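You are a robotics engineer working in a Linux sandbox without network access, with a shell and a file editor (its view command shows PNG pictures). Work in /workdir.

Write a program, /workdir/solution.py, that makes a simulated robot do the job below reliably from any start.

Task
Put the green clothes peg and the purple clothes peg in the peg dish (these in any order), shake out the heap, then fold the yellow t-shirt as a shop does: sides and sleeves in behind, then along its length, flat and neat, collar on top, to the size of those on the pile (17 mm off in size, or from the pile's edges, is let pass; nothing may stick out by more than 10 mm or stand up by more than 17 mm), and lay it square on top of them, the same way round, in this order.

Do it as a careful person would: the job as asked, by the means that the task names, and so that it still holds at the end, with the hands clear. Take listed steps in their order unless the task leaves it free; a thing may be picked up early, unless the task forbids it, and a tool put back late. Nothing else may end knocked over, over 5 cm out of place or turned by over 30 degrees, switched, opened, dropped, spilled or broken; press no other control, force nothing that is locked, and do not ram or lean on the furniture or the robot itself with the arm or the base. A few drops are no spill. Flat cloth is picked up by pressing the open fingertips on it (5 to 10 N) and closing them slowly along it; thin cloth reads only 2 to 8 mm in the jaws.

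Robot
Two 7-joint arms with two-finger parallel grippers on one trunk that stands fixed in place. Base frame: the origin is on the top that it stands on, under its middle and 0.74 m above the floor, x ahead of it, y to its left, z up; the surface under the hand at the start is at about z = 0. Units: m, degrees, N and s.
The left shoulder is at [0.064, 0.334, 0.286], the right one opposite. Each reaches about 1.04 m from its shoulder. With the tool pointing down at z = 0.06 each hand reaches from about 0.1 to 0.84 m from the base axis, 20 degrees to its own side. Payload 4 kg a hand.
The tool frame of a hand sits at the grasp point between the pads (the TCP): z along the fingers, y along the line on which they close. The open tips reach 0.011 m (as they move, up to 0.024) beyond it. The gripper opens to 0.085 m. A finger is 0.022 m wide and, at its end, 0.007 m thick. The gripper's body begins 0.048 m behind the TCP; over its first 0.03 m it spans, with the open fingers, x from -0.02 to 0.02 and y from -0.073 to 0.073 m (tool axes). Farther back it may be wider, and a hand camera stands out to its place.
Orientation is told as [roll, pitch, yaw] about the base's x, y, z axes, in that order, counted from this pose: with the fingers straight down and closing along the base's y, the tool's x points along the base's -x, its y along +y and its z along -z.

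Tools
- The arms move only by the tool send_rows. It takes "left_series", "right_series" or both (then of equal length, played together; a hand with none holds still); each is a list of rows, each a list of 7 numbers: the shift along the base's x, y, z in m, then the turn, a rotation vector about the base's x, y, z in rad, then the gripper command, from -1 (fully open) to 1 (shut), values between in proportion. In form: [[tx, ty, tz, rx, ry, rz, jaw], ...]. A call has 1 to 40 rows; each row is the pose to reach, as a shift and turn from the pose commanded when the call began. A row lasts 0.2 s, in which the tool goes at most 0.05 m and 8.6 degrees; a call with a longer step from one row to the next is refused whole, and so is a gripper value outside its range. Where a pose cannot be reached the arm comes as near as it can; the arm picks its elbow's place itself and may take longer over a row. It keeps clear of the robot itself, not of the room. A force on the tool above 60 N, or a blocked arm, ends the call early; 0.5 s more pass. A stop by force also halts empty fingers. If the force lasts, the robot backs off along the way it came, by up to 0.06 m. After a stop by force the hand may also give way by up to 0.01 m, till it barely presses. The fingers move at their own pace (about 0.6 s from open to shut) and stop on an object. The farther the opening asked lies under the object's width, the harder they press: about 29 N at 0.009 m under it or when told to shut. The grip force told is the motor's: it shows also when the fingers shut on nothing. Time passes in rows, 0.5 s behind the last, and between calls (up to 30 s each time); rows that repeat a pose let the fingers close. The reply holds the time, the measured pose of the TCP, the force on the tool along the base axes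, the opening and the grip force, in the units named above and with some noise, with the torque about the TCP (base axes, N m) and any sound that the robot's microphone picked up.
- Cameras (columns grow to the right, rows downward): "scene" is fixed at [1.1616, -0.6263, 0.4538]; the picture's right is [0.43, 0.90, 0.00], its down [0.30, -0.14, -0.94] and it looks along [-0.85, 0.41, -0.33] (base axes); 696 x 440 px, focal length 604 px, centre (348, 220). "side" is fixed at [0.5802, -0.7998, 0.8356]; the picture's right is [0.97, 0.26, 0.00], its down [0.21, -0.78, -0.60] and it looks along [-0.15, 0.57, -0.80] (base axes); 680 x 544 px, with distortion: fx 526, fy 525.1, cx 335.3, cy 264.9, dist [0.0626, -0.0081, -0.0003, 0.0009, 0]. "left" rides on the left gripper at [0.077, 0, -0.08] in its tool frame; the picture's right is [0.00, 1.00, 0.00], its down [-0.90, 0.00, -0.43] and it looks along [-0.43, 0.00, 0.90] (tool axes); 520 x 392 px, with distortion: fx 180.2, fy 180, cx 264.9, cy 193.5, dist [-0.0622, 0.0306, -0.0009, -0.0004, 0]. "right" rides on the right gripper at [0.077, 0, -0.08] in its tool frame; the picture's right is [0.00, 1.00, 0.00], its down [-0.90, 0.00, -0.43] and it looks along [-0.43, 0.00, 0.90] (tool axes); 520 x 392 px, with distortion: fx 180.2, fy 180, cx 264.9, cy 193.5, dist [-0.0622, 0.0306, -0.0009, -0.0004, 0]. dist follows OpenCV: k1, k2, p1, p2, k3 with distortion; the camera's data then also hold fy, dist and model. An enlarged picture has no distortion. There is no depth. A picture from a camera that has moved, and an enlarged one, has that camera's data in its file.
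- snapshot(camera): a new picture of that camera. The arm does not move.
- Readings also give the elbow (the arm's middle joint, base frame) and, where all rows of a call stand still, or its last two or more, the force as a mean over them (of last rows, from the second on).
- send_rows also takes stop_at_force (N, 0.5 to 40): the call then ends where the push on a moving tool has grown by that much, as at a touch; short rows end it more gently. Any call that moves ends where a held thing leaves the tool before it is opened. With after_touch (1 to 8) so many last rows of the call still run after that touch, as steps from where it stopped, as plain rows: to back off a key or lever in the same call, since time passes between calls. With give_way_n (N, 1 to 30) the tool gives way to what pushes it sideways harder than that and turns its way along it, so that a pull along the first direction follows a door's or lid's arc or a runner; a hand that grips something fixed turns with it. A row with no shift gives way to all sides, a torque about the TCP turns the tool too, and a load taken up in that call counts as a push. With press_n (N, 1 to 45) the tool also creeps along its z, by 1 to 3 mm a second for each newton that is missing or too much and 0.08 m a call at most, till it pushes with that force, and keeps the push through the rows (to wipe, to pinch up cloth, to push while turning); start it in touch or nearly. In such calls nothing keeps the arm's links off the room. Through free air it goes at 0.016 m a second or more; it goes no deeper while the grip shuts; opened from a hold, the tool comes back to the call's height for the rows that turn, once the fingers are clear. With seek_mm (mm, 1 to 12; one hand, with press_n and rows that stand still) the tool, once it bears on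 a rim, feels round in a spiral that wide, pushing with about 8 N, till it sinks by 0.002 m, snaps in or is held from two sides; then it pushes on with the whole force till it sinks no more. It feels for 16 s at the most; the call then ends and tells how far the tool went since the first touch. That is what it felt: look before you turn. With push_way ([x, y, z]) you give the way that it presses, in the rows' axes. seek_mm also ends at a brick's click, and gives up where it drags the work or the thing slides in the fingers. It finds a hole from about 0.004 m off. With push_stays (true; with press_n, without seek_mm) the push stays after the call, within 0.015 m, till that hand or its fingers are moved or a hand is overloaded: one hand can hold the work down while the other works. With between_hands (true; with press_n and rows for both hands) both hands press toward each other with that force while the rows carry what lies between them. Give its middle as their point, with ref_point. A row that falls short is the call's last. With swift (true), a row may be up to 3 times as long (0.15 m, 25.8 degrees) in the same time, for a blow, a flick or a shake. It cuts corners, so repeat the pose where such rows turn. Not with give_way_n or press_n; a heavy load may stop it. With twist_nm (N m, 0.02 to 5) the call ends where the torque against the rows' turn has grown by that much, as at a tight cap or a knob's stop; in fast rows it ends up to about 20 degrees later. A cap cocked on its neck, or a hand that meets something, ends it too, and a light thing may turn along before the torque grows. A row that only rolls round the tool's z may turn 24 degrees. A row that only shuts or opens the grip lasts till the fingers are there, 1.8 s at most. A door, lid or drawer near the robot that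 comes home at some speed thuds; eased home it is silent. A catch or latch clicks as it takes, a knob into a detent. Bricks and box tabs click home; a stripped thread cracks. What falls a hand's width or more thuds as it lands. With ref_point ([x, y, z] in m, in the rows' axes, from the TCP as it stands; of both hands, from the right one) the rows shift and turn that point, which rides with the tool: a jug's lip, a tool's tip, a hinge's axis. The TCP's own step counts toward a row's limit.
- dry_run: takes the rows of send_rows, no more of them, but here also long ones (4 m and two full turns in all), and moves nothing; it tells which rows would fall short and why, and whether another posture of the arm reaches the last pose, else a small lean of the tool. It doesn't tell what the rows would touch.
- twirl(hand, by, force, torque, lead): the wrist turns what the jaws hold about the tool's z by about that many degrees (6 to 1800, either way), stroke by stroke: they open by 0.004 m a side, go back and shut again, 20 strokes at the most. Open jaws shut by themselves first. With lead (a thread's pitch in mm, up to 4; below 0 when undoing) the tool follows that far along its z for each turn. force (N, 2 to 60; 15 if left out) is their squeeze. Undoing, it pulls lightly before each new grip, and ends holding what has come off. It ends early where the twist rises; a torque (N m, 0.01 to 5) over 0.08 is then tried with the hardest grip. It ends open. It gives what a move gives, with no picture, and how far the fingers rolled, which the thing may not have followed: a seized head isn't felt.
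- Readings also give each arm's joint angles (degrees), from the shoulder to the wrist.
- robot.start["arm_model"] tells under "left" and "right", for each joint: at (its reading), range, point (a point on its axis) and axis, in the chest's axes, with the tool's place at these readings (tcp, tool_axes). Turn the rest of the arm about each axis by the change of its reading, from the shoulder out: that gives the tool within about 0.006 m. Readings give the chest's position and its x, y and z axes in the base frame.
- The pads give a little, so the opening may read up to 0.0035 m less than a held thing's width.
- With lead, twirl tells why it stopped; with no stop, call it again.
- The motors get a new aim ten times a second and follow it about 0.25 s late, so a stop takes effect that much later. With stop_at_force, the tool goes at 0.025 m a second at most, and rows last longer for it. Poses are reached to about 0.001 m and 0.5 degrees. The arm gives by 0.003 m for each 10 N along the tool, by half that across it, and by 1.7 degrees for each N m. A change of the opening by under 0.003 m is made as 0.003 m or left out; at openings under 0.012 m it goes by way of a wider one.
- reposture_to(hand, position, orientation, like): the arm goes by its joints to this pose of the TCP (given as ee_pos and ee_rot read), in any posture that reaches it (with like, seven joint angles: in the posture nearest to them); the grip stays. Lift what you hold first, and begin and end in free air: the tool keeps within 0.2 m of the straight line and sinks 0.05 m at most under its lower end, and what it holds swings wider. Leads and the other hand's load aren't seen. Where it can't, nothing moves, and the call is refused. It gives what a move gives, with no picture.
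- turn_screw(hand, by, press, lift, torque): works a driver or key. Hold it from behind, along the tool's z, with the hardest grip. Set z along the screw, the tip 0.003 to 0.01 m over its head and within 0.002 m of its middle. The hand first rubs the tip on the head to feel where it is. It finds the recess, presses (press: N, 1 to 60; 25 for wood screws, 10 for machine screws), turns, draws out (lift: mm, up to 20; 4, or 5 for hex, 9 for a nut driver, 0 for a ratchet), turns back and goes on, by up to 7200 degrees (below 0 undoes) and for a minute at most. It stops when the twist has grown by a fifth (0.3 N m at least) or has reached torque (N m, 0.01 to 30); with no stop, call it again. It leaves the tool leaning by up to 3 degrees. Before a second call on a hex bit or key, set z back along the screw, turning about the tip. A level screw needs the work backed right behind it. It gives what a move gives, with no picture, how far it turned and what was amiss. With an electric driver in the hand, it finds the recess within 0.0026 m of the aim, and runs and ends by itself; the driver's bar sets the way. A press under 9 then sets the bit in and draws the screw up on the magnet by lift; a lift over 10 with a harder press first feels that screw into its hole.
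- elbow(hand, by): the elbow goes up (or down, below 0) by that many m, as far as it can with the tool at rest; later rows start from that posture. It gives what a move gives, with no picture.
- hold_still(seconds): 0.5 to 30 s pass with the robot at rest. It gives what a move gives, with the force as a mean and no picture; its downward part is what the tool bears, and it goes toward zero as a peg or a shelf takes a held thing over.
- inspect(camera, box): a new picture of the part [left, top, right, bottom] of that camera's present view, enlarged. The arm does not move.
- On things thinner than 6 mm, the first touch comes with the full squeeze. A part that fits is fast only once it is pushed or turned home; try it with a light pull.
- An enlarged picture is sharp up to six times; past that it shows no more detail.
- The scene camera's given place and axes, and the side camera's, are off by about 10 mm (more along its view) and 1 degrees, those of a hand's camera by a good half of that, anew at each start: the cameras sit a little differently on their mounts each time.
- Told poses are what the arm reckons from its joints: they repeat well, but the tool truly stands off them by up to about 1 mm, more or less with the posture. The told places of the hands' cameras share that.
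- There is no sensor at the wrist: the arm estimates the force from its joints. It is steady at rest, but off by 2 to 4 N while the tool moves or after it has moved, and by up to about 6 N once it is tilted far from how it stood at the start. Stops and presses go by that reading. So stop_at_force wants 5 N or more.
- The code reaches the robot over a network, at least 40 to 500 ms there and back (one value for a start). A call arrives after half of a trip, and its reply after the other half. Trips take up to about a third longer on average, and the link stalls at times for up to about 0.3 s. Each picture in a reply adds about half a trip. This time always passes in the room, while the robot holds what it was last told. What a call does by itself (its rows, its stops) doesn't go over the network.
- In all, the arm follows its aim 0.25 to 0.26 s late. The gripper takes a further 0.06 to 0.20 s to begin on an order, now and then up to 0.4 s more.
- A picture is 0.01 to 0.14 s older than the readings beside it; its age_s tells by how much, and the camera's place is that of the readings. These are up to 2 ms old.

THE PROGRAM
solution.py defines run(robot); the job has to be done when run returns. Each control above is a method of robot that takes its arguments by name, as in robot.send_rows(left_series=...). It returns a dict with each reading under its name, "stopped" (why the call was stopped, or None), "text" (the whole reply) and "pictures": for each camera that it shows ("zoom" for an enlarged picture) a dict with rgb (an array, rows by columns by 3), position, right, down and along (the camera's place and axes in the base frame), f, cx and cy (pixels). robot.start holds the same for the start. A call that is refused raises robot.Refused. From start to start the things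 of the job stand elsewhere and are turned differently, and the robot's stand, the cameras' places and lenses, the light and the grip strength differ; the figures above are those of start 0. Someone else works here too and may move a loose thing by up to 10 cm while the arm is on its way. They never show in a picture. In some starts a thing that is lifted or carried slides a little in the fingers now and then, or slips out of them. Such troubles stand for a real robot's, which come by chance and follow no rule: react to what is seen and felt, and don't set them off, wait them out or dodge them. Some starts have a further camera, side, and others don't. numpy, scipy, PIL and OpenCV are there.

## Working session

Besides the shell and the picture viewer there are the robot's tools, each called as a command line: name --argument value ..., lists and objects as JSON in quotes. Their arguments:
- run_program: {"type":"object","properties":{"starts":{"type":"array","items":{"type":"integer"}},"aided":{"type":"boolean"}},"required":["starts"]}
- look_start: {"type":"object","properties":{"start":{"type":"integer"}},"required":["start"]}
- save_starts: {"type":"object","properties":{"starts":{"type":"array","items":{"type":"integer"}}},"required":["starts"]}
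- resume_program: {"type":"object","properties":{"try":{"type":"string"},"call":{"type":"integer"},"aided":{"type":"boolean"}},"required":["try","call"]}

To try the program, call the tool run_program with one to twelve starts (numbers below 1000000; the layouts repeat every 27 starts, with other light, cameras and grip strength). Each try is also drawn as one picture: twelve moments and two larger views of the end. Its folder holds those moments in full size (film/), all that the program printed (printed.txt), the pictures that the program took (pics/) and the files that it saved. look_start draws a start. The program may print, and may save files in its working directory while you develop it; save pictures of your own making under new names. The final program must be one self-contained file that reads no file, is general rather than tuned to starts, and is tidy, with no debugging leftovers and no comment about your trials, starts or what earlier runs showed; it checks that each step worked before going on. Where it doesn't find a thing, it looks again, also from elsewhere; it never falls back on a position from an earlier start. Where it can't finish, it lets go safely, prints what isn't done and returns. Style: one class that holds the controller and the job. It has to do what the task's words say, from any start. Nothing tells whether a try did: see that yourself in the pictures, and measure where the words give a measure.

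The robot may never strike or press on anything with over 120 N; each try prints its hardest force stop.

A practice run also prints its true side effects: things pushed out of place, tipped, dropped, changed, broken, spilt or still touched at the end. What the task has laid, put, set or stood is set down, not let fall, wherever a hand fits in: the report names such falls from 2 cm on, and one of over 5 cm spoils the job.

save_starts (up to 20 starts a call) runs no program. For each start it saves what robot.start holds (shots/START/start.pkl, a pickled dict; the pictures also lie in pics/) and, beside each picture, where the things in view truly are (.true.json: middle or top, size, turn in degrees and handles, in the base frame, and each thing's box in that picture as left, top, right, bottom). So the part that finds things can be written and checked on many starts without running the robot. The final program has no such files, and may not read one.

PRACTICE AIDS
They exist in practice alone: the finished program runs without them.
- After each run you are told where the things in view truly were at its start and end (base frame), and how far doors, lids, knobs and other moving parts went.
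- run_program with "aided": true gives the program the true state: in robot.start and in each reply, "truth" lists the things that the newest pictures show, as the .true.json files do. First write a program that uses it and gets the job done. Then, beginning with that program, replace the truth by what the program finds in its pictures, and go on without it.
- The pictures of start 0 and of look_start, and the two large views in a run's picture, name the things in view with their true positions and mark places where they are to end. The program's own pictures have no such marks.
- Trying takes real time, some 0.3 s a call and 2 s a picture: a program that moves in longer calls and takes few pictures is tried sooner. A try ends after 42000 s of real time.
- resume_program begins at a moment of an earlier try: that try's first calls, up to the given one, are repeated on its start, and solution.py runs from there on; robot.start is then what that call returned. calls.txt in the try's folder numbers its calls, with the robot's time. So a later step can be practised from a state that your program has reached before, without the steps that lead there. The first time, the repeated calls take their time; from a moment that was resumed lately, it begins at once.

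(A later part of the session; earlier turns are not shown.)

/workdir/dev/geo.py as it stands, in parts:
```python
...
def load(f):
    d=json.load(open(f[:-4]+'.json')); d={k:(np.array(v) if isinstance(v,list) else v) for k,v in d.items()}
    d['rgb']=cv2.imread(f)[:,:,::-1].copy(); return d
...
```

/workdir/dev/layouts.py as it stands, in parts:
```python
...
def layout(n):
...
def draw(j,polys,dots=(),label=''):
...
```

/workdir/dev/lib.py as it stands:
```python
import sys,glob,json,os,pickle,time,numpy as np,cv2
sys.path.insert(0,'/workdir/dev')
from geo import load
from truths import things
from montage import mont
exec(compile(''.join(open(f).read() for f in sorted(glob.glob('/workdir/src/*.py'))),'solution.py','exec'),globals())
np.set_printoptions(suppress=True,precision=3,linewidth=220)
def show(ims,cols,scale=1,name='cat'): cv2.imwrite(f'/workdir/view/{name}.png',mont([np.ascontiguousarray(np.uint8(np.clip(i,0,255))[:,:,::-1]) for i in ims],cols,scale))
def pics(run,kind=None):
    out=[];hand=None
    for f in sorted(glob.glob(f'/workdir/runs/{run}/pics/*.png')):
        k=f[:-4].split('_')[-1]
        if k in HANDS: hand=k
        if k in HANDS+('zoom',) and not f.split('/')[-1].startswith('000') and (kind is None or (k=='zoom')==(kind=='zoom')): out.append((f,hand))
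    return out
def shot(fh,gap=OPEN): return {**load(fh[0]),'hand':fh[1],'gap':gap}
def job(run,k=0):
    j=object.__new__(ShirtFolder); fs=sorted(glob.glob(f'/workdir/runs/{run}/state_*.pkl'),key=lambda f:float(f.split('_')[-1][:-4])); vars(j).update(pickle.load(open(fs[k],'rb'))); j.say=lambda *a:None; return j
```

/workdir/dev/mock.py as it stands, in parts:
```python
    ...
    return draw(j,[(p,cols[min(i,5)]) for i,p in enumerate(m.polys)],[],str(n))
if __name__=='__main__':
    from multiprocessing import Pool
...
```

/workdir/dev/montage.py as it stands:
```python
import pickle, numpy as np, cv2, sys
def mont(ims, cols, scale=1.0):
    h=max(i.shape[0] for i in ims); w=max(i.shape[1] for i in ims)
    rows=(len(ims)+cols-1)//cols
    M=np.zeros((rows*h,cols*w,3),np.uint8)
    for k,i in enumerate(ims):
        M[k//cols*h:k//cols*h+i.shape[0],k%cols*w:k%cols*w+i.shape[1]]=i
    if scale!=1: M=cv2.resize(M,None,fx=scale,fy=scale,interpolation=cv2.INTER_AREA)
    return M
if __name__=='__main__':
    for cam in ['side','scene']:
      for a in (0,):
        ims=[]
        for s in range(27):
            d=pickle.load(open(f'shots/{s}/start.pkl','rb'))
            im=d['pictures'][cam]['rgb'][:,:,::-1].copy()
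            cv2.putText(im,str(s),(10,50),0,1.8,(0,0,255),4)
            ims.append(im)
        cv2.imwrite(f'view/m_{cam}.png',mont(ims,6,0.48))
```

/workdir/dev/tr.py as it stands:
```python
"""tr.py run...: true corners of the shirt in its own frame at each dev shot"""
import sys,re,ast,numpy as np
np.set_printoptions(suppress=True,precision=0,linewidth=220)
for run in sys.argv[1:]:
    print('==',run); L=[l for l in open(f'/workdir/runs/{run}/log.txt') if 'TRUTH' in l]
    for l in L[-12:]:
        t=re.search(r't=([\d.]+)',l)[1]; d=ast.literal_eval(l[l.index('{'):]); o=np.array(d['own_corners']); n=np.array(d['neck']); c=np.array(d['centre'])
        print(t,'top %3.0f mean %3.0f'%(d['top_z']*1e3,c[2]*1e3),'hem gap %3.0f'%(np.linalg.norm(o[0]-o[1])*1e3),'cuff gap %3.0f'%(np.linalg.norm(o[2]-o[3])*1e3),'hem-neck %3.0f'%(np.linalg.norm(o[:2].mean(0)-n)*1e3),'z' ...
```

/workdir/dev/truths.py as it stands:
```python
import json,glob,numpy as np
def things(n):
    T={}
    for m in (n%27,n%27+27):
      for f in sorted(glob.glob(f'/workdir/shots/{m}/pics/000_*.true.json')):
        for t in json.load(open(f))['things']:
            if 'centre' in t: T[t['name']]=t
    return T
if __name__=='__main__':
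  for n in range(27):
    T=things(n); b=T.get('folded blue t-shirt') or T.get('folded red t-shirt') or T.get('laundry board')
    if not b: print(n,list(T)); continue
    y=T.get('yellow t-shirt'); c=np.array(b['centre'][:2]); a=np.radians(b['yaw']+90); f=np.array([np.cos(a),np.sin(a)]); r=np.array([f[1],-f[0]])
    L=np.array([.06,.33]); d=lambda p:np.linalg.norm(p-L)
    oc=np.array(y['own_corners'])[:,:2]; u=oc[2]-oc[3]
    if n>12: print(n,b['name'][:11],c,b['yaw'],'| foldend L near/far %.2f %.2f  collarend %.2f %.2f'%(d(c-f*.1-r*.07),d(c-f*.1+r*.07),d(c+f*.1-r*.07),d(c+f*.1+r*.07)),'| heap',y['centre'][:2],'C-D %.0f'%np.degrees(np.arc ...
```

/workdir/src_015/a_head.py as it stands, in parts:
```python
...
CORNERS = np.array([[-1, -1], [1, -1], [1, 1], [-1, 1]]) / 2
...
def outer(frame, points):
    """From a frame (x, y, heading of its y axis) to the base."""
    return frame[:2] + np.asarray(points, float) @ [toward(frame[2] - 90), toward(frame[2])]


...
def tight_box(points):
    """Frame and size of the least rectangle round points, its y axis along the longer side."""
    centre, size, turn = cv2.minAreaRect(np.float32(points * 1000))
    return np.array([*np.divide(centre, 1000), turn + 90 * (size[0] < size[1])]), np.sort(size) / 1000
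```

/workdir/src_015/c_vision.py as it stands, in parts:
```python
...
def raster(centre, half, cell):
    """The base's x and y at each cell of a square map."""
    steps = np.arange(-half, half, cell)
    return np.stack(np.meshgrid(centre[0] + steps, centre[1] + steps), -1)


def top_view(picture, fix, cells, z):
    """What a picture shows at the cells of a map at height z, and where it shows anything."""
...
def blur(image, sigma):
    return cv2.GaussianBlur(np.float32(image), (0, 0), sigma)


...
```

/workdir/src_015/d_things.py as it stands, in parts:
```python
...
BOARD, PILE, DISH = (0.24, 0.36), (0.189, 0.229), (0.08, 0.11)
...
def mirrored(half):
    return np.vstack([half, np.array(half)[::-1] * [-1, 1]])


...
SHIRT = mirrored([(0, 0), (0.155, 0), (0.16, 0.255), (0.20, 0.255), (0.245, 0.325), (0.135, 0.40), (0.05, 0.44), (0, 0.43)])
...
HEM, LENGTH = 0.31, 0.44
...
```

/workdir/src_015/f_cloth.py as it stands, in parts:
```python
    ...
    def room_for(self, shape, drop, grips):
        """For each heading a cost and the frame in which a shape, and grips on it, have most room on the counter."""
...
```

View /workdir/view/cat.png

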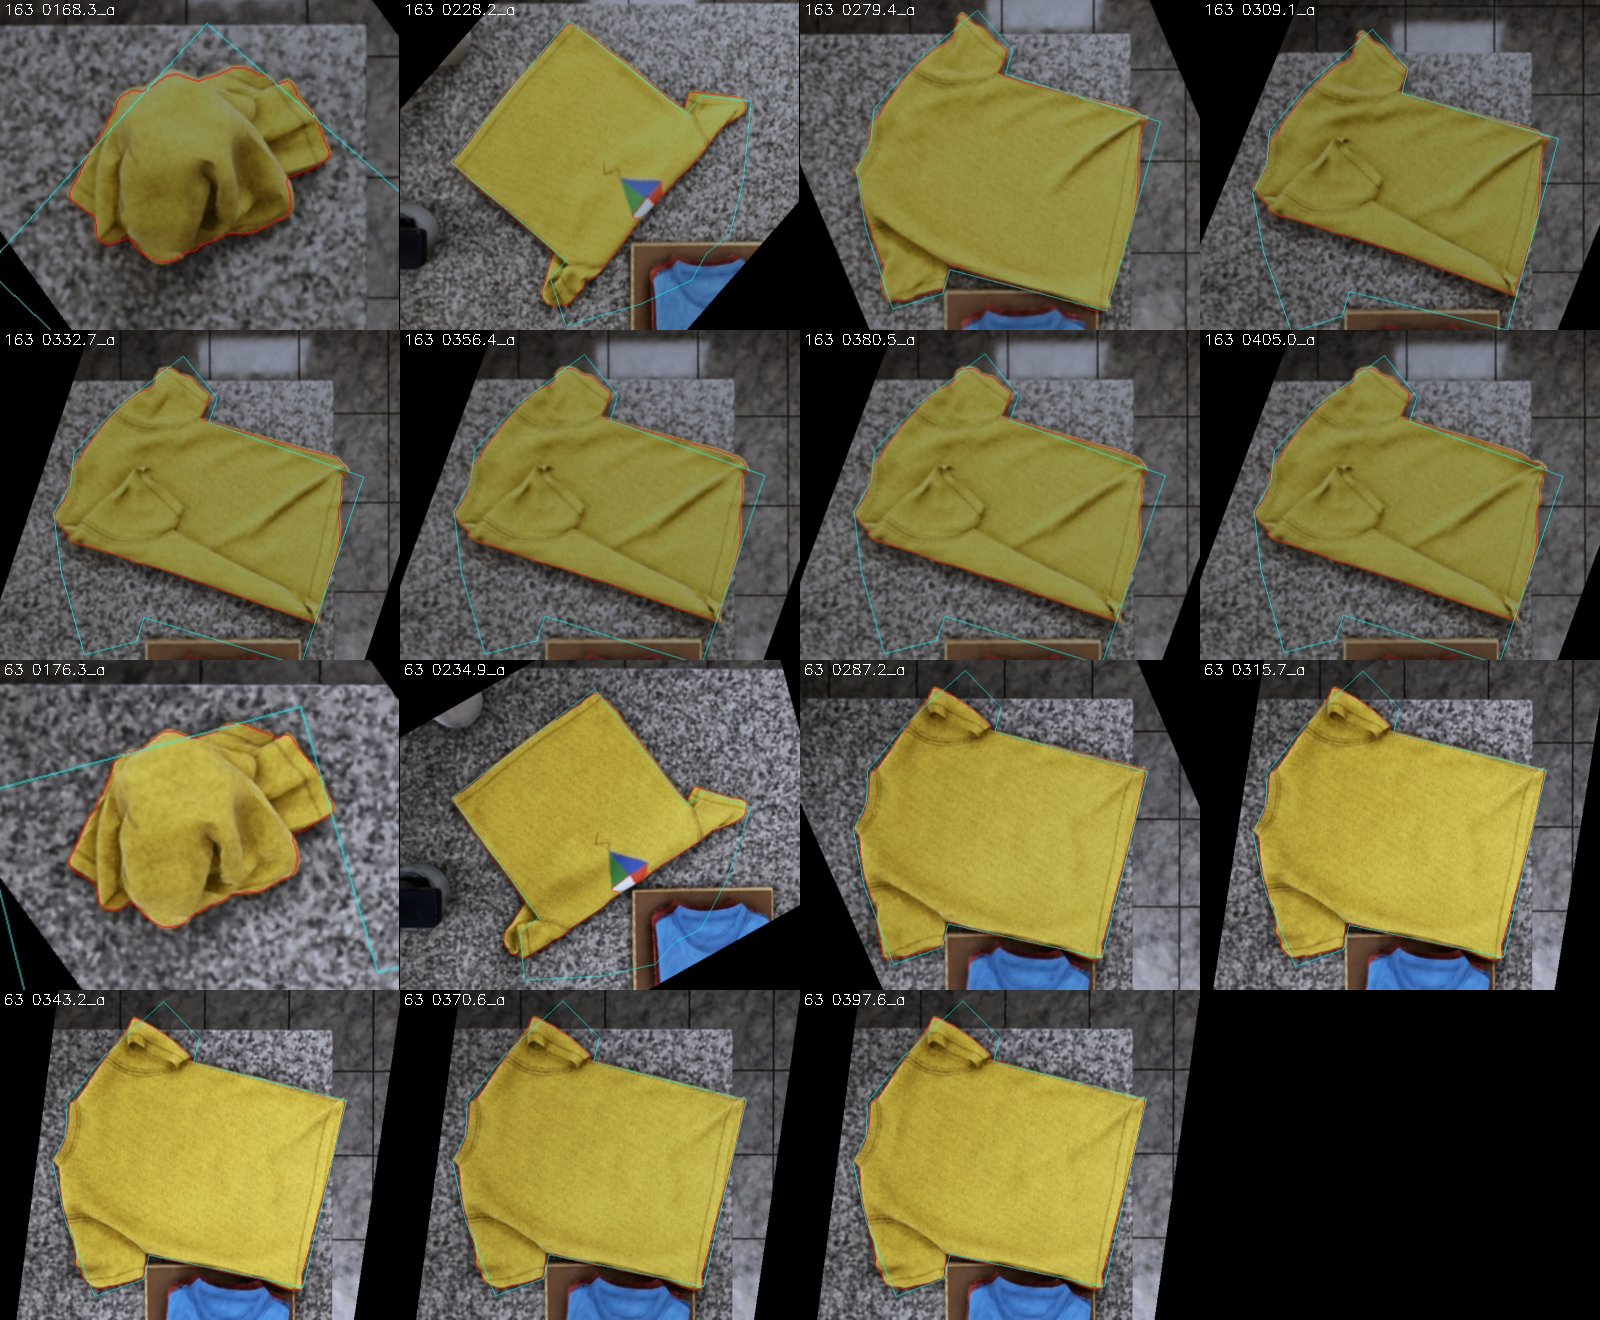

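```bash
cd /workdir; W=230 dev/lg 015_start196; grep sites runs/015_start{196,163,63}/log.txt; python3 dev/rev.py 015_start196 a; cp view/cat.png view/a.png
cd dev; cat > room.py <<'EOF'
from layouts import *
def work(n):
    j=layout(n); out=[]
    R=sorted(j.room_for(SHIRT, LENGTH, mirrored([(0.165, 0), (0.235, 0.31)])),key=lambda f:f[0])
    print(n,int(j.counter[2]),[(round(float(c),1),int(s[2])) for c,s in R[:12]],flush=True)
    return draw(j,[(outer(s,SHIRT),c) for (_,s),c in zip(R[1::-1],((160,60,160),(255,255,0)))],[(j.heap,(255,0,0))],str(n))
from multiprocessing import Pool
show(Pool(2).map(work,range(27),1),7,0.9)
EOF
time python3 room.py
```

```text
== 015_start196
[500s t=162.4] shirt [ 0.241 0.3069 295.3658] body [0.0836 0.2716 0.2819] sleeves 0.23898320994637223 0.2626106179081134 hem False up False [(2.83, 0.256, 0.206, 104, 120, 0.054), (2.9, 0.278, 0.229, 114, 98, 0.034)]
[503s t=162.4] lay 0.9295791595928875 [([ 0.4005, 0.2792, -158.7834]), ([ 0.2231, 0.2059, 21.2166])] [0.2017 0.18 0. ]
[537s t=177.6] edge left 41 2.0
[539s t=177.6] edge right 40 2.8284271247461903
[1150s t=194.8] span 0.48
[1778s t=213.5] shirt [ 0.487 0.1834 184.2383] body [0.0031 0.1251 0.1323] sleeves 0.05911850315282327 0.06930342864990234 hem True up True [(0.35, 0.31, 0.306, 106, 95, 0.123), (2.91, 0.344, 0.301, 95, 87, 0.022)]
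[1779s t=213.5] lay 4.756013790328231 [([ 0.4519, 0.3222, 183.3315]), ([ 0.4711, 0.0438, 184.3939])] [ 0.239 0.1081 15. ]
[1810s t=231.1] edge left 42 2.914213562373095
[1811s t=231.1] edge right 41 2.0
[1978s t=241.8] span 0.298
[2414s t=258.4] shirt [ 0.1898 0.1348 11.5986] body [0.0054 0.0305 0.0499] sleeves 0.024087286922128946 0.014515661228821908 hem True up False [(0.96, 0.29, 0.278, 84, 110, 0.108), (2.53, 0.324, 0.318, 87, 119, 0.008)]
[2417s t=258.4] lay 5.139132407902159 [([ 0.1766, 0.2612, 32.3558]), ([ 0.2396, 0.01 , 12.8874])] [ 0.239 0.1081 15. ]
[2449s t=275.8] edge left 43 2.0
[2451s t=275.8] edge right 40 3.1622776601683795
[2856s t=288.7] span 0.298
[3095s t=304.3] shirt [ 0.2226 0.1017 14.8643] body [0.0027 0.0677 0.0836] sleeves 0.044210747297872645 0.052199803168910174 hem True up False [(0.4, 0.31, 0.305, 93, 110, 0.113), (3.53, 0.342, 0.31, 110, 79, 0.004)]
[3096s t=304.3] lay 4.8646969071649515 [([ 0.2046, 0.2442, 21.8198]), ([ 0.2804, -0.0267, 15.2082])] [ 0.239 0.1081 15. ]
[3131s t=320.3] edge left 41 2.23606797749979
[3133s t=320.3] edge right 39 1.0
[3346s t=332.0] span 0.298
[3607s t=348.0] shirt [ 0.2214 0.1002 13.7317] body [0.0026 0.0654 0.0835] sleeves 0.04628990464796198 0.0456943359375 hem True up False [(0.36, 0.31, 0.304, 91, 108, 0.101), (2.76, 0.306, 0.29, 78, 118, 0.004)]
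[3608s t=348.0] lay 4.882008402273144 [([ 0.2083, 0.2451, 15.6004]), ([ 0.2747, -0.0276, 8.6392])] [ 0.239 0.1081 15. ]
[3648s t=364.1] edge left 42 2.0
[3650s t=364.1] edge right 40 1.0
[3969s t=375.4] span 0.298
[4278s t=391.6] shirt [ 0.2205 0.0989 13.766 ] body [0.0011 0.056 0.0793] sleeves 0.035073188771208914 0.04932044754881628 hem True up False [(0.57, 0.312, 0.307, 100, 112, 0.11), (2.72, 0.302, 0.283, 73, 92, 0.002)]
[4280s t=391.6] lay 4.8823713890017455 [([ 0.2095, 0.2429, 14.2886]), ([ 0.2779, -0.0287, 17.7516])] [ 0.239 0.1081 15. ]
[4328s t=408.4] edge left 41 2.0
[4329s t=408.4] edge right 39 1.4142135623730951
[4555s t=419.9] span 0.298
[4816s t=436.0] shirt [ 0.2156 0.0986 16.7745] body [0.0023 0.0597 0.0737] sleeves 0.027200038810606064 0.04636514095864255 hem False up False [(2.07, 0.314, 0.31, 99, 105, 0.012), (2.47, 0.312, 0.296, 83, 99, 0.003)]
[4817s t=436.0] lay 4.894619236313375 [([ 0.1982, 0.2432, 13.2484]), ([ 0.2785, -0.0274, 15.367 ])] [ 0.239 0.1081 15. ]
[4854s t=454.2] edge left 42 2.0
[4855s t=454.2] edge right 40 2.0
[5087s t=465.9] span 0.298
[5300s t=481.7] shirt [ 0.2155 0.0978 16.3412] body [0.0017 0.0606 0.0742] sleeves 0.022751461759612696 0.049717322874289184 hem True up False [(0.7, 0.318, 0.312, 103, 110, 0.096), (2.54, 0.308, 0.294, 81, 105, 0.002)]
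[5302s t=481.7] lay 4.886190945788707 [([ 0.1986, 0.2415, 14.0542]), ([ 0.285 , -0.0281, 23.6602])] [ 0.239 0.1081 15. ]
[5337s t=499.2] edge left 40 2.23606797749979
[5339s t=499.2] edge right 40 1.0
[5567s t=511.2] span 0.298
[5814s t=527.8] shirt [ 0.2082 0.1009 14.4545] body [0.0012 0.0515 0.0691] sleeves 0.016567804563712676 0.03580932823878821 hem True up False [(0.53, 0.322, 0.316, 102, 91, 0.091), (2.74, 0.314, 0.294, 106, 101, 0.003)]
[5816s t=527.8] lay 4.911668521074525 [([ 0.1973, 0.2458, 11.1052]), ([ 0.2724, -0.0322, 18.4311])] [ 0.239 0.1081 15. ]
[5854s t=544.4] edge left 40 2.0
[5856s t=544.4] edge right 42 1.0
[6075s t=556.9] span 0.298
runs/015_start196/log.txt:[429s t=128.9] sites [(3.53, [0.216, 0.102, 15.0]), (4.32, [0.102, 0.038, 30.0]), (4.74, [0.418, 0.006, 105.0]), (5.08, [0.412, 0.022, 120.0]), (5.17, [0.39, -0.003, 90.0]), (5.53, [0.452, 0.358, -120.0]), (5.67, [0.594, 0.102, 165.0]), (5.73, [0.438, 0.212, -150.0]), (6.16, [0.563, 0.14, -180.0]), (7.36, [0.494, 0.198, -165.0]), (9.64, [0.084, 0.004, 45.0])]
runs/015_start163/log.txt:[440s t=134.4] sites [(3.87, [0.534, 0.208, -165.0]), (3.87, [0.418, -0.004, 105.0]), (4.0, [0.482, 0.022, 120.0]), (4.07, [0.178, 0.002, 60.0]), (4.31, [0.134, -0.006, 45.0]), (4.34, [0.664, 0.112, 165.0]), (4.43, [0.092, 0.048, 30.0]), (4.47, [0.468, 0.202, -150.0]), (4.62, [0.43, -0.003, 90.0]), (4.92, [0.623, 0.16, -180.0]), (6.39, [0.288, 0.364, -105.0]), (6.79, [0.436, 0.024, 135.0])]
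runs/015_start63/log.txt:[442s t=142.0] sites [(4.06, [0.46, 0.007, 90.0]), (4.6, [0.418, 0.006, 105.0]), (4.73, [0.654, 0.122, 165.0]), (4.9, [0.178, 0.012, 60.0]), (4.98, [0.412, 0.022, 120.0]), (5.19, [0.623, 0.17, -180.0]), (5.21, [0.534, 0.228, -165.0]), (5.64, [0.488, 0.232, -150.0]), (5.81, [0.092, 0.058, 30.0]), (7.01, [0.436, 0.034, 135.0]), (7.08, [0.104, 0.004, 45.0])]
9
1 0 [(0.2, 45), (0.3, -165), (0.5, 60), (0.9, 105), (0.9, -135), (1.0, -150), (1.0, -180), (1.0, -120), (1.0, 15), (1.0, 75), (1.1, 0), (1.2, -15)]
0 -45 [(0.0, -180), (0.0, -165), (0.0, -150), (0.0, -135), (0.0, -120), (0.0, -105), (0.0, -90), (0.0, -75), (0.0, -60), (0.0, -45), (0.0, -30), (0.0, -15)]
2 -45 [(0.0, -45), (0.0, 30), (0.0, 45), (0.0, 60), (0.0, 105), (0.2, -15), (0.3, -30), (0.3, 75), (0.3, 135), (0.5, -135), (0.5, 0), (0.6, 15)]
4 45 [(0.0, -75), (0.0, -60), (0.1, 15), (0.1, 0), (0.2, -15), (0.5, -45), (0.5, 105), (1.0, -150), (1.0, -135), (1.0, -120), (1.1, 150), (1.1, -30)]
3 0 [(0.4, 60), (0.4, 45), (0.5, 0), (0.7, -150), (0.7, -15), (0.7, -165), (0.9, 75), (0.9, -135), (0.9, 15), (0.9, -105), (1.0, -120), (1.1, 30)]
6 0 [(0.8, 45), (0.9, -165), (1.0, 90), (1.3, 75), (1.3, 60), (1.3, 105), (1.4, -30), (1.4, 120), (1.4, -180), (1.5, 0), (1.5, 15), (1.5, 30)]
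7 0 [(0.8, 45), (1.1, -165), (1.3, 75), (1.3, 60), (1.4, 105), (1.4, -30), (1.5, 30), (1.5, -180), (1.6, 90), (1.6, 15), (1.6, -15), (1.7, 120)]
5 45 [(0.0, -165), (0.0, -150), (0.0, -135), (0.0, -90), (0.0, -75), (0.0, -60), (0.0, -45), (0.0, -30), (0.0, -15), (0.0, 0), (0.0, 45), (0.0, 60)]
9 0 [(0.4, 45), (0.6, -165), (0.8, 60), (1.1, -120), (1.1, -135), (1.2, 0), (1.2, 75), (1.3, -180), (1.3, -15), (1.3, 150), (1.4, -30), (1.4, -150)]
8 45 [(0.0, -150), (0.0, -75), (0.0, -60), (0.0, -45), (0.0, -30), (0.0, 30), (0.0, 45), (0.0, 135), (0.0, -105), (0.1, 15), (0.1, 0), (0.2, -15)]
11 0 [(0.0, 45), (0.1, -165), (0.3, 75), (0.3, 60), (0.5, -15), (0.6, -150), (0.7, 105), (0.9, -135), (0.9, 0), (0.9, -45), (1.0, -180), (1.0, 90)]
10 0 [(0.0, -165), (0.0, 60), (0.0, 75), (0.1, 15), (0.1, 0), (0.2, -15), (0.3, -150), (0.3, 45), (0.4, 90), (0.4, -45), (0.5, -105), (0.6, -120)]
12 0 [(0.0, -165), (0.0, 60), (0.0, 75), (0.0, 45), (0.1, 0), (0.2, -15), (0.3, 15), (0.4, -150), (0.4, -45), (0.6, 105), (0.7, 90), (0.7, -90)]
13 0 [(0.0, -180), (0.0, -165), (0.0, -150), (0.0, -135), (0.0, -120), (0.0, -105), (0.0, -90), (0.0, -75), (0.0, -60), (0.0, -45), (0.0, -15), (0.0, 15)]
14 45 [(0.0, -75), (0.0, -60), (0.1, -45), (0.1, 15), (0.1, 0), (0.1, 30), (0.2, -15), (0.3, 135), (0.4, -150), (0.4, 120), (0.5, 105), (0.5, -135)]
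15 -45 [(0.0, -165), (0.0, -150), (0.0, -135), (0.0, -75), (0.0, -60), (0.0, -15), (0.0, 0), (0.0, 15), (0.0, 30), (0.0, 45), (0.0, 60), (0.0, 75)]
16 -45 [(0.0, -180), (0.0, -135), (0.0, -75), (0.0, -60), (0.0, -45), (0.0, 0), (0.0, 15), (0.0, 30), (0.0, 45), (0.0, 60), (0.0, 75), (0.0, 90)]
17 0 [(0.0, -165), (0.0, 60), (0.0, 75), (0.1, 90), (0.1, 15), (0.1, 0), (0.1, 45), (0.2, -15), (0.2, -150), (0.3, -45), (0.5, -120), (0.5, -105)]
18 0 [(0.0, -165), (0.0, 60), (0.0, 75), (0.0, 45), (0.1, 0), (0.2, 15), (0.2, -15), (0.3, -45), (0.4, -150), (0.5, 90), (0.5, -105), (0.7, -90)]
19 -45 [(0.0, 15), (0.0, 30), (0.0, 45), (0.0, 60), (0.0, 75), (0.1, -30), (0.1, 0), (0.2, 150), (0.2, 105), (0.2, -15), (0.4, 165), (0.5, 90)]
20 -45 [(0.0, 60), (0.0, 75), (0.0, 150), (0.0, 165), (0.1, 15), (0.1, 0), (0.2, 30), (0.2, -75), (0.2, 45), (0.2, -15), (0.3, 90), (0.5, 135)]
21 0 [(1.2, 45), (1.3, 105), (1.4, 75), (1.5, 90), (1.6, -30), (1.7, -180), (1.7, 60), (1.7, -165), (1.7, -15), (1.8, 30), (1.8, 0), (1.9, 15)]
23 0 [(0.4, 45), (0.7, -165), (0.7, 60), (1.2, -180), (1.2, 0), (1.3, 75), (1.3, 120), (1.3, -15), (1.3, 105), (1.3, -135), (1.4, -30), (1.4, -150)]
22 0 [(0.0, -165), (0.0, -150), (0.0, 60), (0.0, 75), (0.0, 90), (0.0, 45), (0.1, 15), (0.1, 0), (0.1, -45), (0.2, 150), (0.2, -15), (0.3, -90)]
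24 45 [(0.0, -165), (0.0, -150), (0.0, -135), (0.0, -120), (0.0, -90), (0.0, -75), (0.0, -60), (0.0, -45), (0.0, -30), (0.0, -15), (0.0, 0), (0.0, 45)]
25 0 [(0.0, 45), (0.1, -165), (0.4, 60), (0.7, 105), (0.7, 75), (0.8, -150), (0.9, 15), (0.9, -135), (1.0, 90), (1.0, -180), (1.0, -15), (1.0, -120)]
26 0 [(1.2, 45), (1.3, 75), (1.3, -165), (1.4, 60), (1.4, -30), (1.5, 30), (1.7, -180), (1.7, 15), (1.7, 105), (1.7, 90), (1.9, -150), (1.9, 0)]
real	0m9.301s
user	0m16.925s
sys	0m0.855s
```

View /workdir/view/a.png

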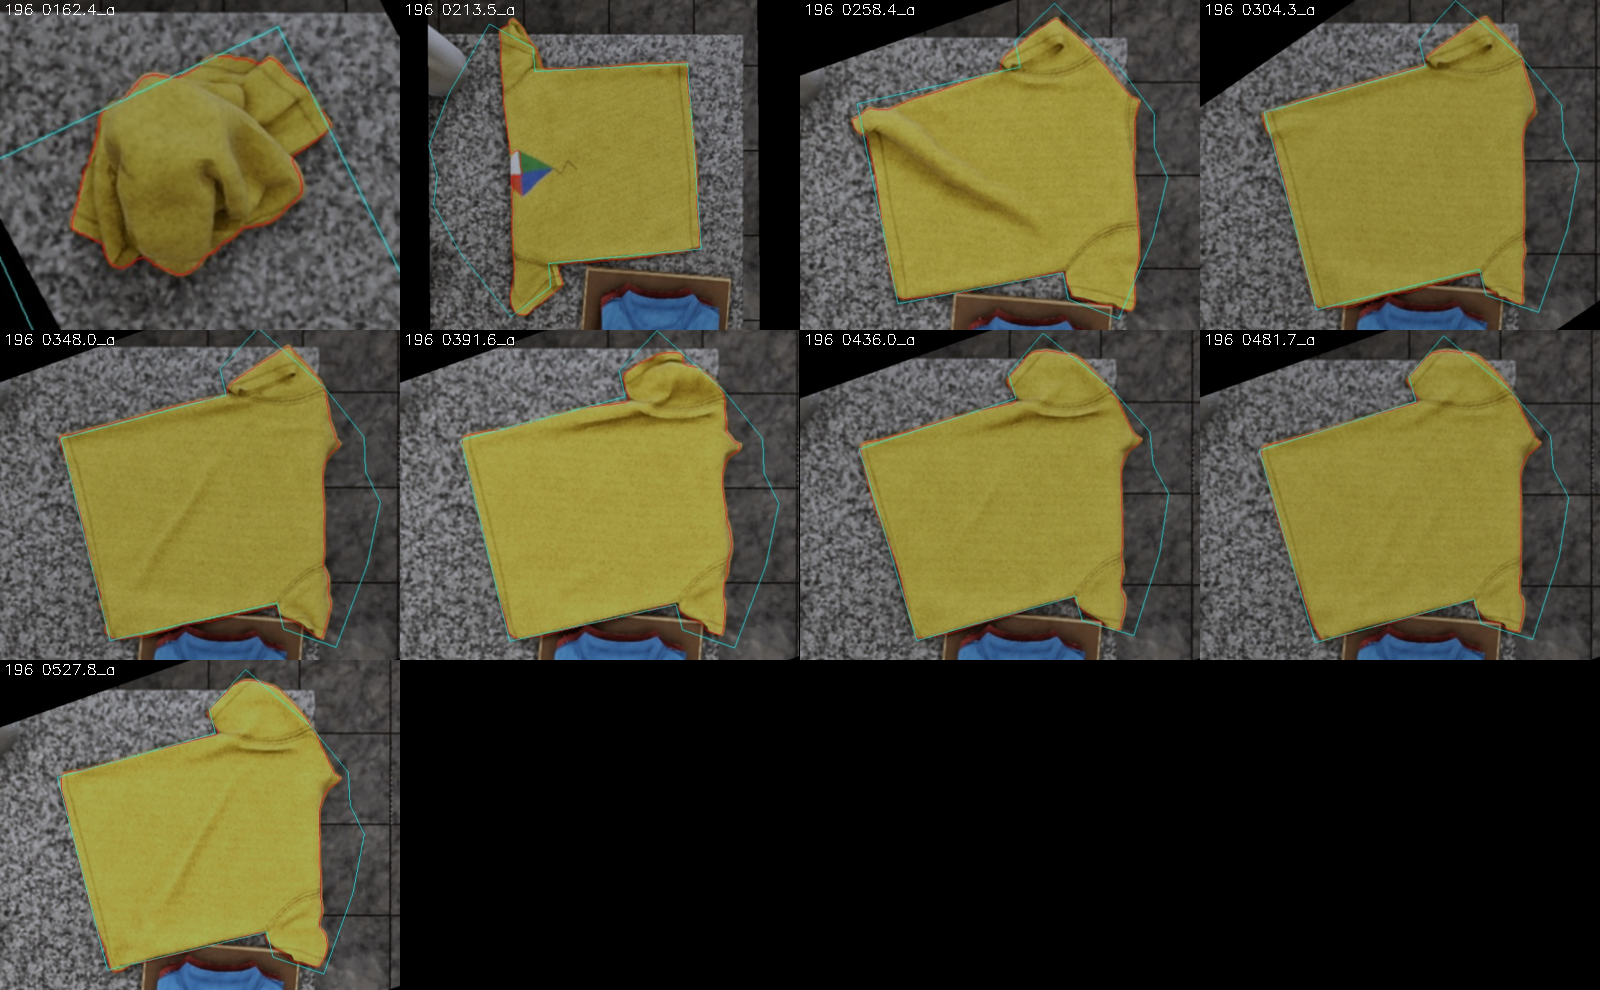

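View /workdir/view/cat.png

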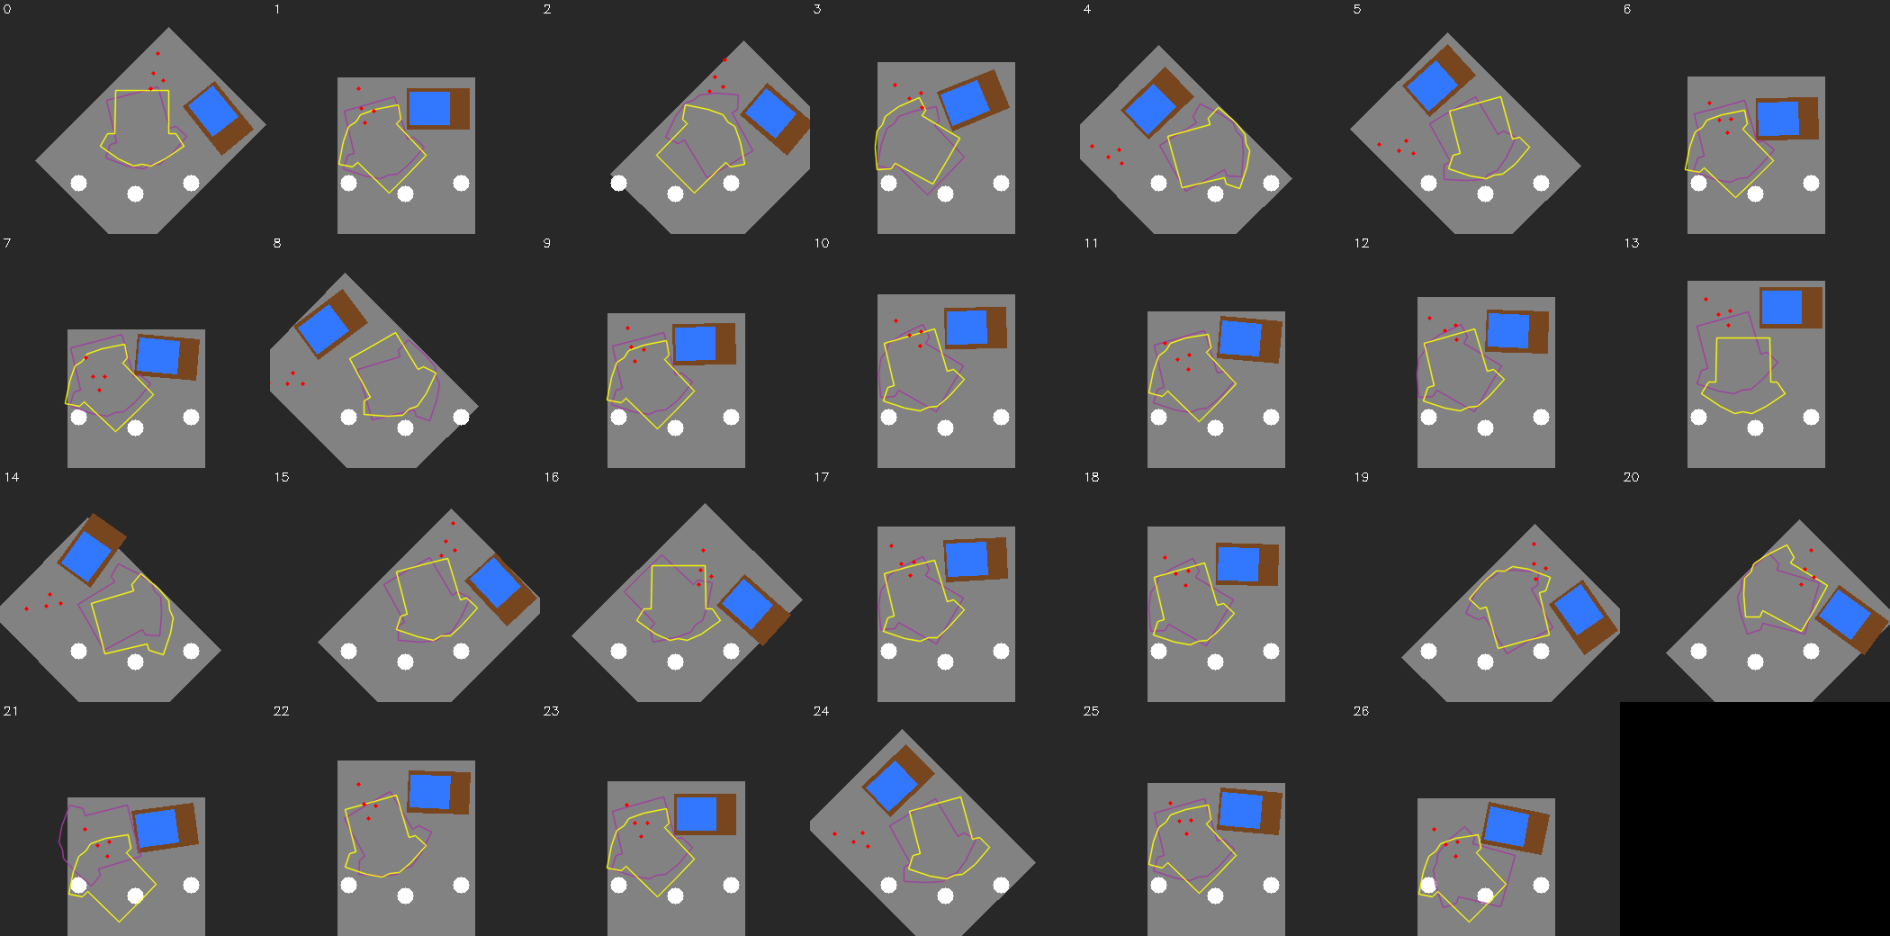

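```bash
cd /workdir/dev; ls ../runs/015_start85/stereo* ../runs/015_start140/stereo*; cat > stereo.py <<'EOF'
"""stereo.py files: height maps by plane sweep"""
from lib import *
def height(f,frame=None,half=0.15):
    pics,fix,outline,pile,z=pickle.load(open(f,'rb'))
    if z>0.05: frame=pile; zs=np.arange(0.04,0.112,0.001)
    else: frame=tight_box(outline)[0]; zs=np.arange(-0.003,0.06,0.001); half=0.15 if z>0.015 else 0.24
    cells=outer(frame,raster((0,0),half,0.001))
    S=[];C=[]
    for h in zs:
        v=[top_view(p,fix,cells,h) for p in pics]; g=[]
        for c,s in v:
            grey=np.log(c.mean(2)+8); fine=blur(grey,0.8)-blur(grey,4); g.append(fine/np.sqrt(blur(fine**2,4)+2e-5))
        S.append(blur(g[0]*g[1]*v[0][1]*v[1][1],5)); C.append(v[0][0])
    S=np.array(S); S=ndimage.gaussian_filter1d(S,1,axis=0); k=S.argmax(0); H=zs[k]; conf=S.max(0)
    col=np.take_along_axis(np.array(C),k[None,...,None],0)[0]
    return H,conf,col,zs,(z>0.05)
def render(f):
    H,conf,col,zs,on=height(f)
    base=0.054 if on else 0
    im=cv2.applyColorMap(np.uint8(np.clip((H-base)/0.05,0,1)*255),cv2.COLORMAP_TURBO)[...,::-1].copy(); im[conf<0.2]=0
    im=cv2.resize(im[::-1],(420,420)); c2=cv2.resize(np.uint8(np.clip(col*1.2,0,255))[::-1],(420,420)); n=len(H)
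    for r in range(20,n,32*n//300):
        for c in range(22,n,32*n//300):
            if conf[r,c]>0.2 and H[r,c]-base>0.003: cv2.putText(im,'%d'%((H[r,c]-base)*1e3),(int(c*420/n)-8,420-int(r*420/n)+4),0,.38,(0,0,0),1)
    if on:
        for i in im,c2: cv2.polylines(i,[np.int32(210+CORNERS*PILE*1400)],True,(255,255,255),1)
    cv2.putText(c2,f.split('start')[-1][:-4],(3,14),0,.5,(255,255,255),1)
    return np.vstack([c2,im])
if __name__=='__main__':
    from multiprocessing import Pool
    show(Pool(2).map(render,sys.argv[1:],1),min(len(sys.argv)-1,4),1)
EOF
time python3 stereo.py $(ls ../runs/015_start85/stereo* | head -4)
```

```text
../runs/015_start140/stereo_0313.9.pkl
../runs/015_start140/stereo_0344.0.pkl
../runs/015_start140/stereo_0366.1.pkl
../runs/015_start140/stereo_0409.2.pkl
../runs/015_start140/stereo_0426.7.pkl
../runs/015_start140/stereo_0445.3.pkl
../runs/015_start85/stereo_0366.6.pkl
../runs/015_start85/stereo_0400.1.pkl
../runs/015_start85/stereo_0445.3.pkl
../runs/015_start85/stereo_0464.0.pkl
../runs/015_start85/stereo_0484.2.pkl
real	0m3.239s
user	0m5.226s
sys	0m0.532s
```

View /workdir/view/cat.png

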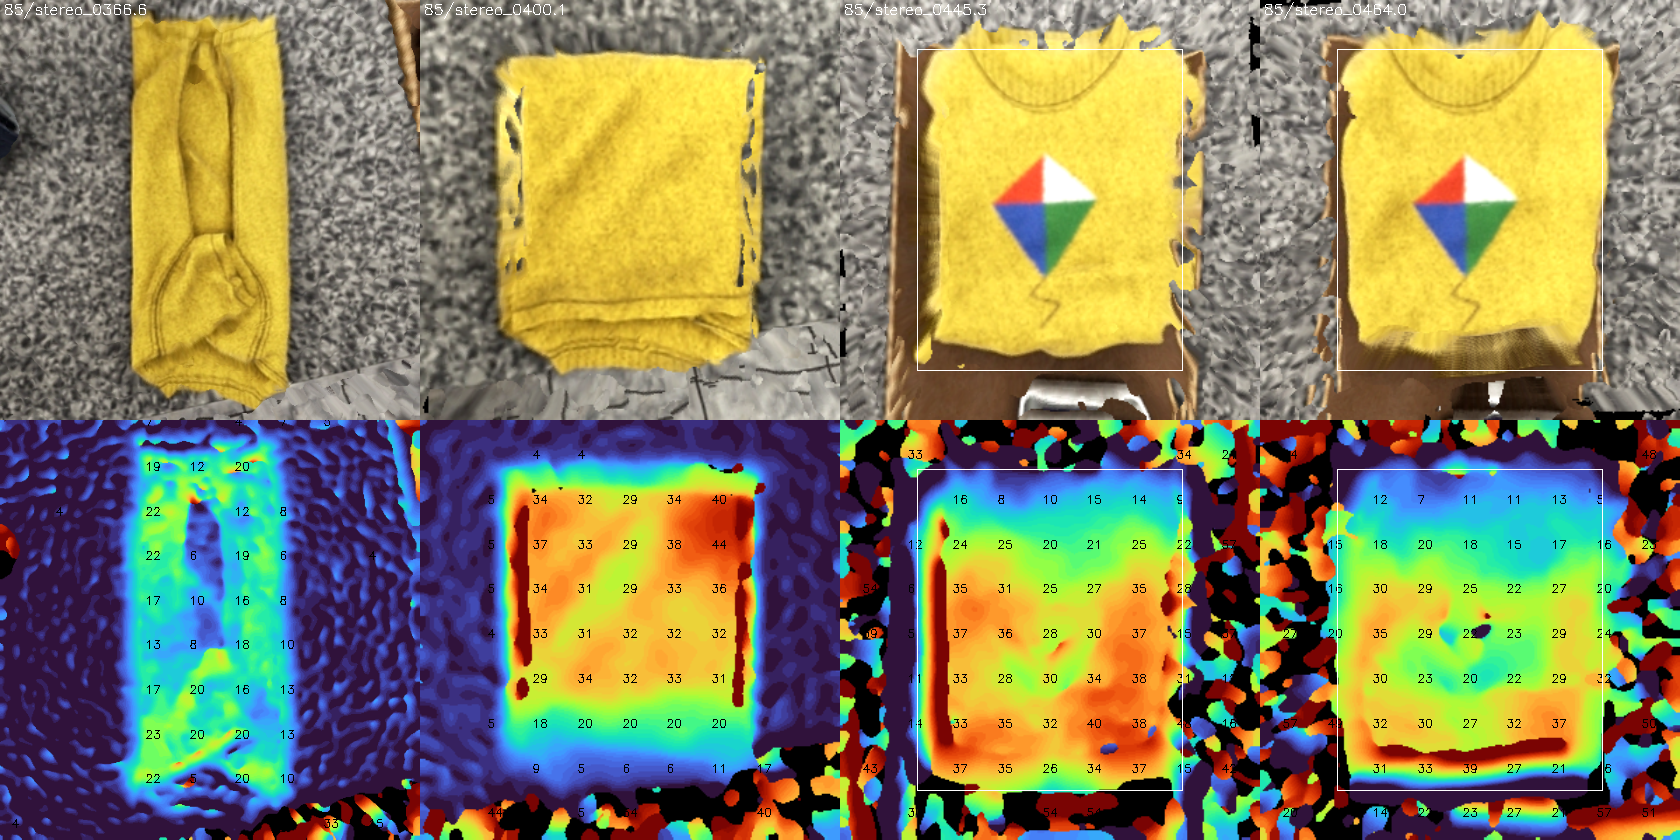

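```bash
cd /workdir/dev; python3 stereo.py $(ls ../runs/015_start120/stereo* | sed -n '2,5p') $(ls ../runs/015_start140/stereo* | sed -n '3,6p'); grep -h -E 'placed|packet|strip|folded' ../runs/015_start{85,120,140}/log.txt; python3 tr.py 015_start85 015_start120 015_start140 | grep -E '==|top  ?(9|10)'; grep TRUTH ../runs/015_start140/log.txt | tail -1
```

```text
[3218s t=366.6] strip [  0.2728   0.0689 302.7229] [0.1801 0.4478] -0.2180958779623868
[3553s t=400.1] folded [-0.0882  0.003 ] [0.0982 0.2299]
[3568s t=403.1] packet [  0.3321  -0.0315 303.7432] [0.1833 0.2252] 1.8902597635639202
[4472s t=442.0] placed [0.0017 0.0079] -1.9327516728322394 [0.1857 0.236 ] [-0.0931 -0.1091] [0.0975 0.1245]
[4713s t=459.9] placed [0.0017 0.0108] -1.8895528344889385 [0.1848 0.2365] [-0.0939 -0.1069] [0.0976 0.1277]
[4958s t=480.2] placed [0.0016 0.0103] -2.1448844853348987 [0.1851 0.2379] [-0.0935 -0.1084] [0.0978 0.1277]
[3291s t=378.1] strip [  0.3567   0.1418 214.1302] [0.1824 0.4442] -0.21828441461283093
[3668s t=415.5] folded [-0.0933 -0.0011] [0.0999 0.2312]
[3689s t=420.1] packet [  0.2603   0.0803 212.3528] [0.1856 0.2306] 1.6369323530471083
[4674s t=464.4] placed [-0.0027  0.0006] -1.827693725782865 [0.1866 0.2417] [-0.0983 -0.1225] [0.0949 0.1199]
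[4907s t=487.6] placed [0.0001 0.0021] -1.9725102122179692 [0.1847 0.2432] [-0.0949 -0.1203] [0.0962 0.122 ]
[5186s t=512.9] placed [0.0004 0.002 ] -2.206890113542329 [0.1846 0.2442] [-0.0943 -0.1201] [0.0967 0.1223]
[2916s t=313.9] strip [  0.3908   0.0235 225.4016] [0.165  0.4487] -0.2178924960737183
[3204s t=344.0] folded [-0.0847  0.0024] [0.0937 0.2336]
[3398s t=366.1] packet [  0.3349  -0.0266 281.0099] [0.1678 0.2333] 2.3345418497638146
[4318s t=406.1] placed [0.0043 0.0046] -2.3057087020524136 [0.1754 0.2414] [-0.0864 -0.1159] [0.0954 0.1247]
[4535s t=423.5] placed [0.0049 0.0061] -2.85324695497755 [0.1747 0.2415] [-0.0855 -0.1146] [0.0961 0.1254]
[4792s t=441.4] placed [0.0048 0.0021] -2.388514948800548 [0.1753 0.2457] [-0.0853 -0.1204] [0.0959 0.1251]
== 015_start85
432.1 top  90 mean  66 hem gap  61 cuff gap  89 hem-neck  91 z [56. 59. 62. 70.] 27 open 0.27
442.0 top  99 mean  69 hem gap  62 cuff gap  89 hem-neck  88 z [56. 58. 61. 70.] 31 open 0.29
459.9 top  93 mean  66 hem gap  62 cuff gap  88 hem-neck  85 z [55. 58. 57. 66.] 32 open 0.29
480.2 top  95 mean  65 hem gap  63 cuff gap  89 hem-neck  86 z [55. 58. 57. 66.] 32 open 0.29
== 015_start120
451.6 top  98 mean  68 hem gap  90 cuff gap  74 hem-neck  80 z [56. 59. 71. 67.] 32 open 0.25
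464.4 top 100 mean  69 hem gap  90 cuff gap  77 hem-neck  75 z [58. 58. 72. 64.] 53 open 0.3
487.6 top  94 mean  66 hem gap  90 cuff gap  76 hem-neck  76 z [56. 58. 62. 62.] 51 open 0.3
512.9 top  94 mean  66 hem gap  91 cuff gap  80 hem-neck  77 z [56. 58. 62. 62.] 50 open 0.3
== 015_start140
395.9 top  91 mean  67 hem gap  65 cuff gap  71 hem-neck  84 z [55. 58. 80. 70.] 35 open 0.27
406.1 top  96 mean  70 hem gap  68 cuff gap  70 hem-neck  82 z [55. 58. 80. 70.] 43 open 0.28
423.5 top  93 mean  67 hem gap  67 cuff gap  72 hem-neck  85 z [55. 56. 74. 67.] 38 open 0.29
441.4 top  96 mean  66 hem gap  67 cuff gap  73 hem-neck  85 z [55. 56. 73. 67.] 38 open 0.29
[4791s t=441.4] TRUTH {'centre': [0.636, 0.304, 0.066], 'corners': [[0.761, 0.289, 0.056], [0.614, 0.454, 0.054], [0.488, 0.345, 0.051], [0.638, 0.191, 0.079]], 'top_z': 0.096, 'own_corners': [[0.568, 0.33, 0.055], [0.631, 0.354, 0.056], [0.578, 0.327, 0.073], [0.646, 0.352, 0.067]], 'lies_open': 0.29, 'neck': [0.55, 0.409, 0.038]}
```

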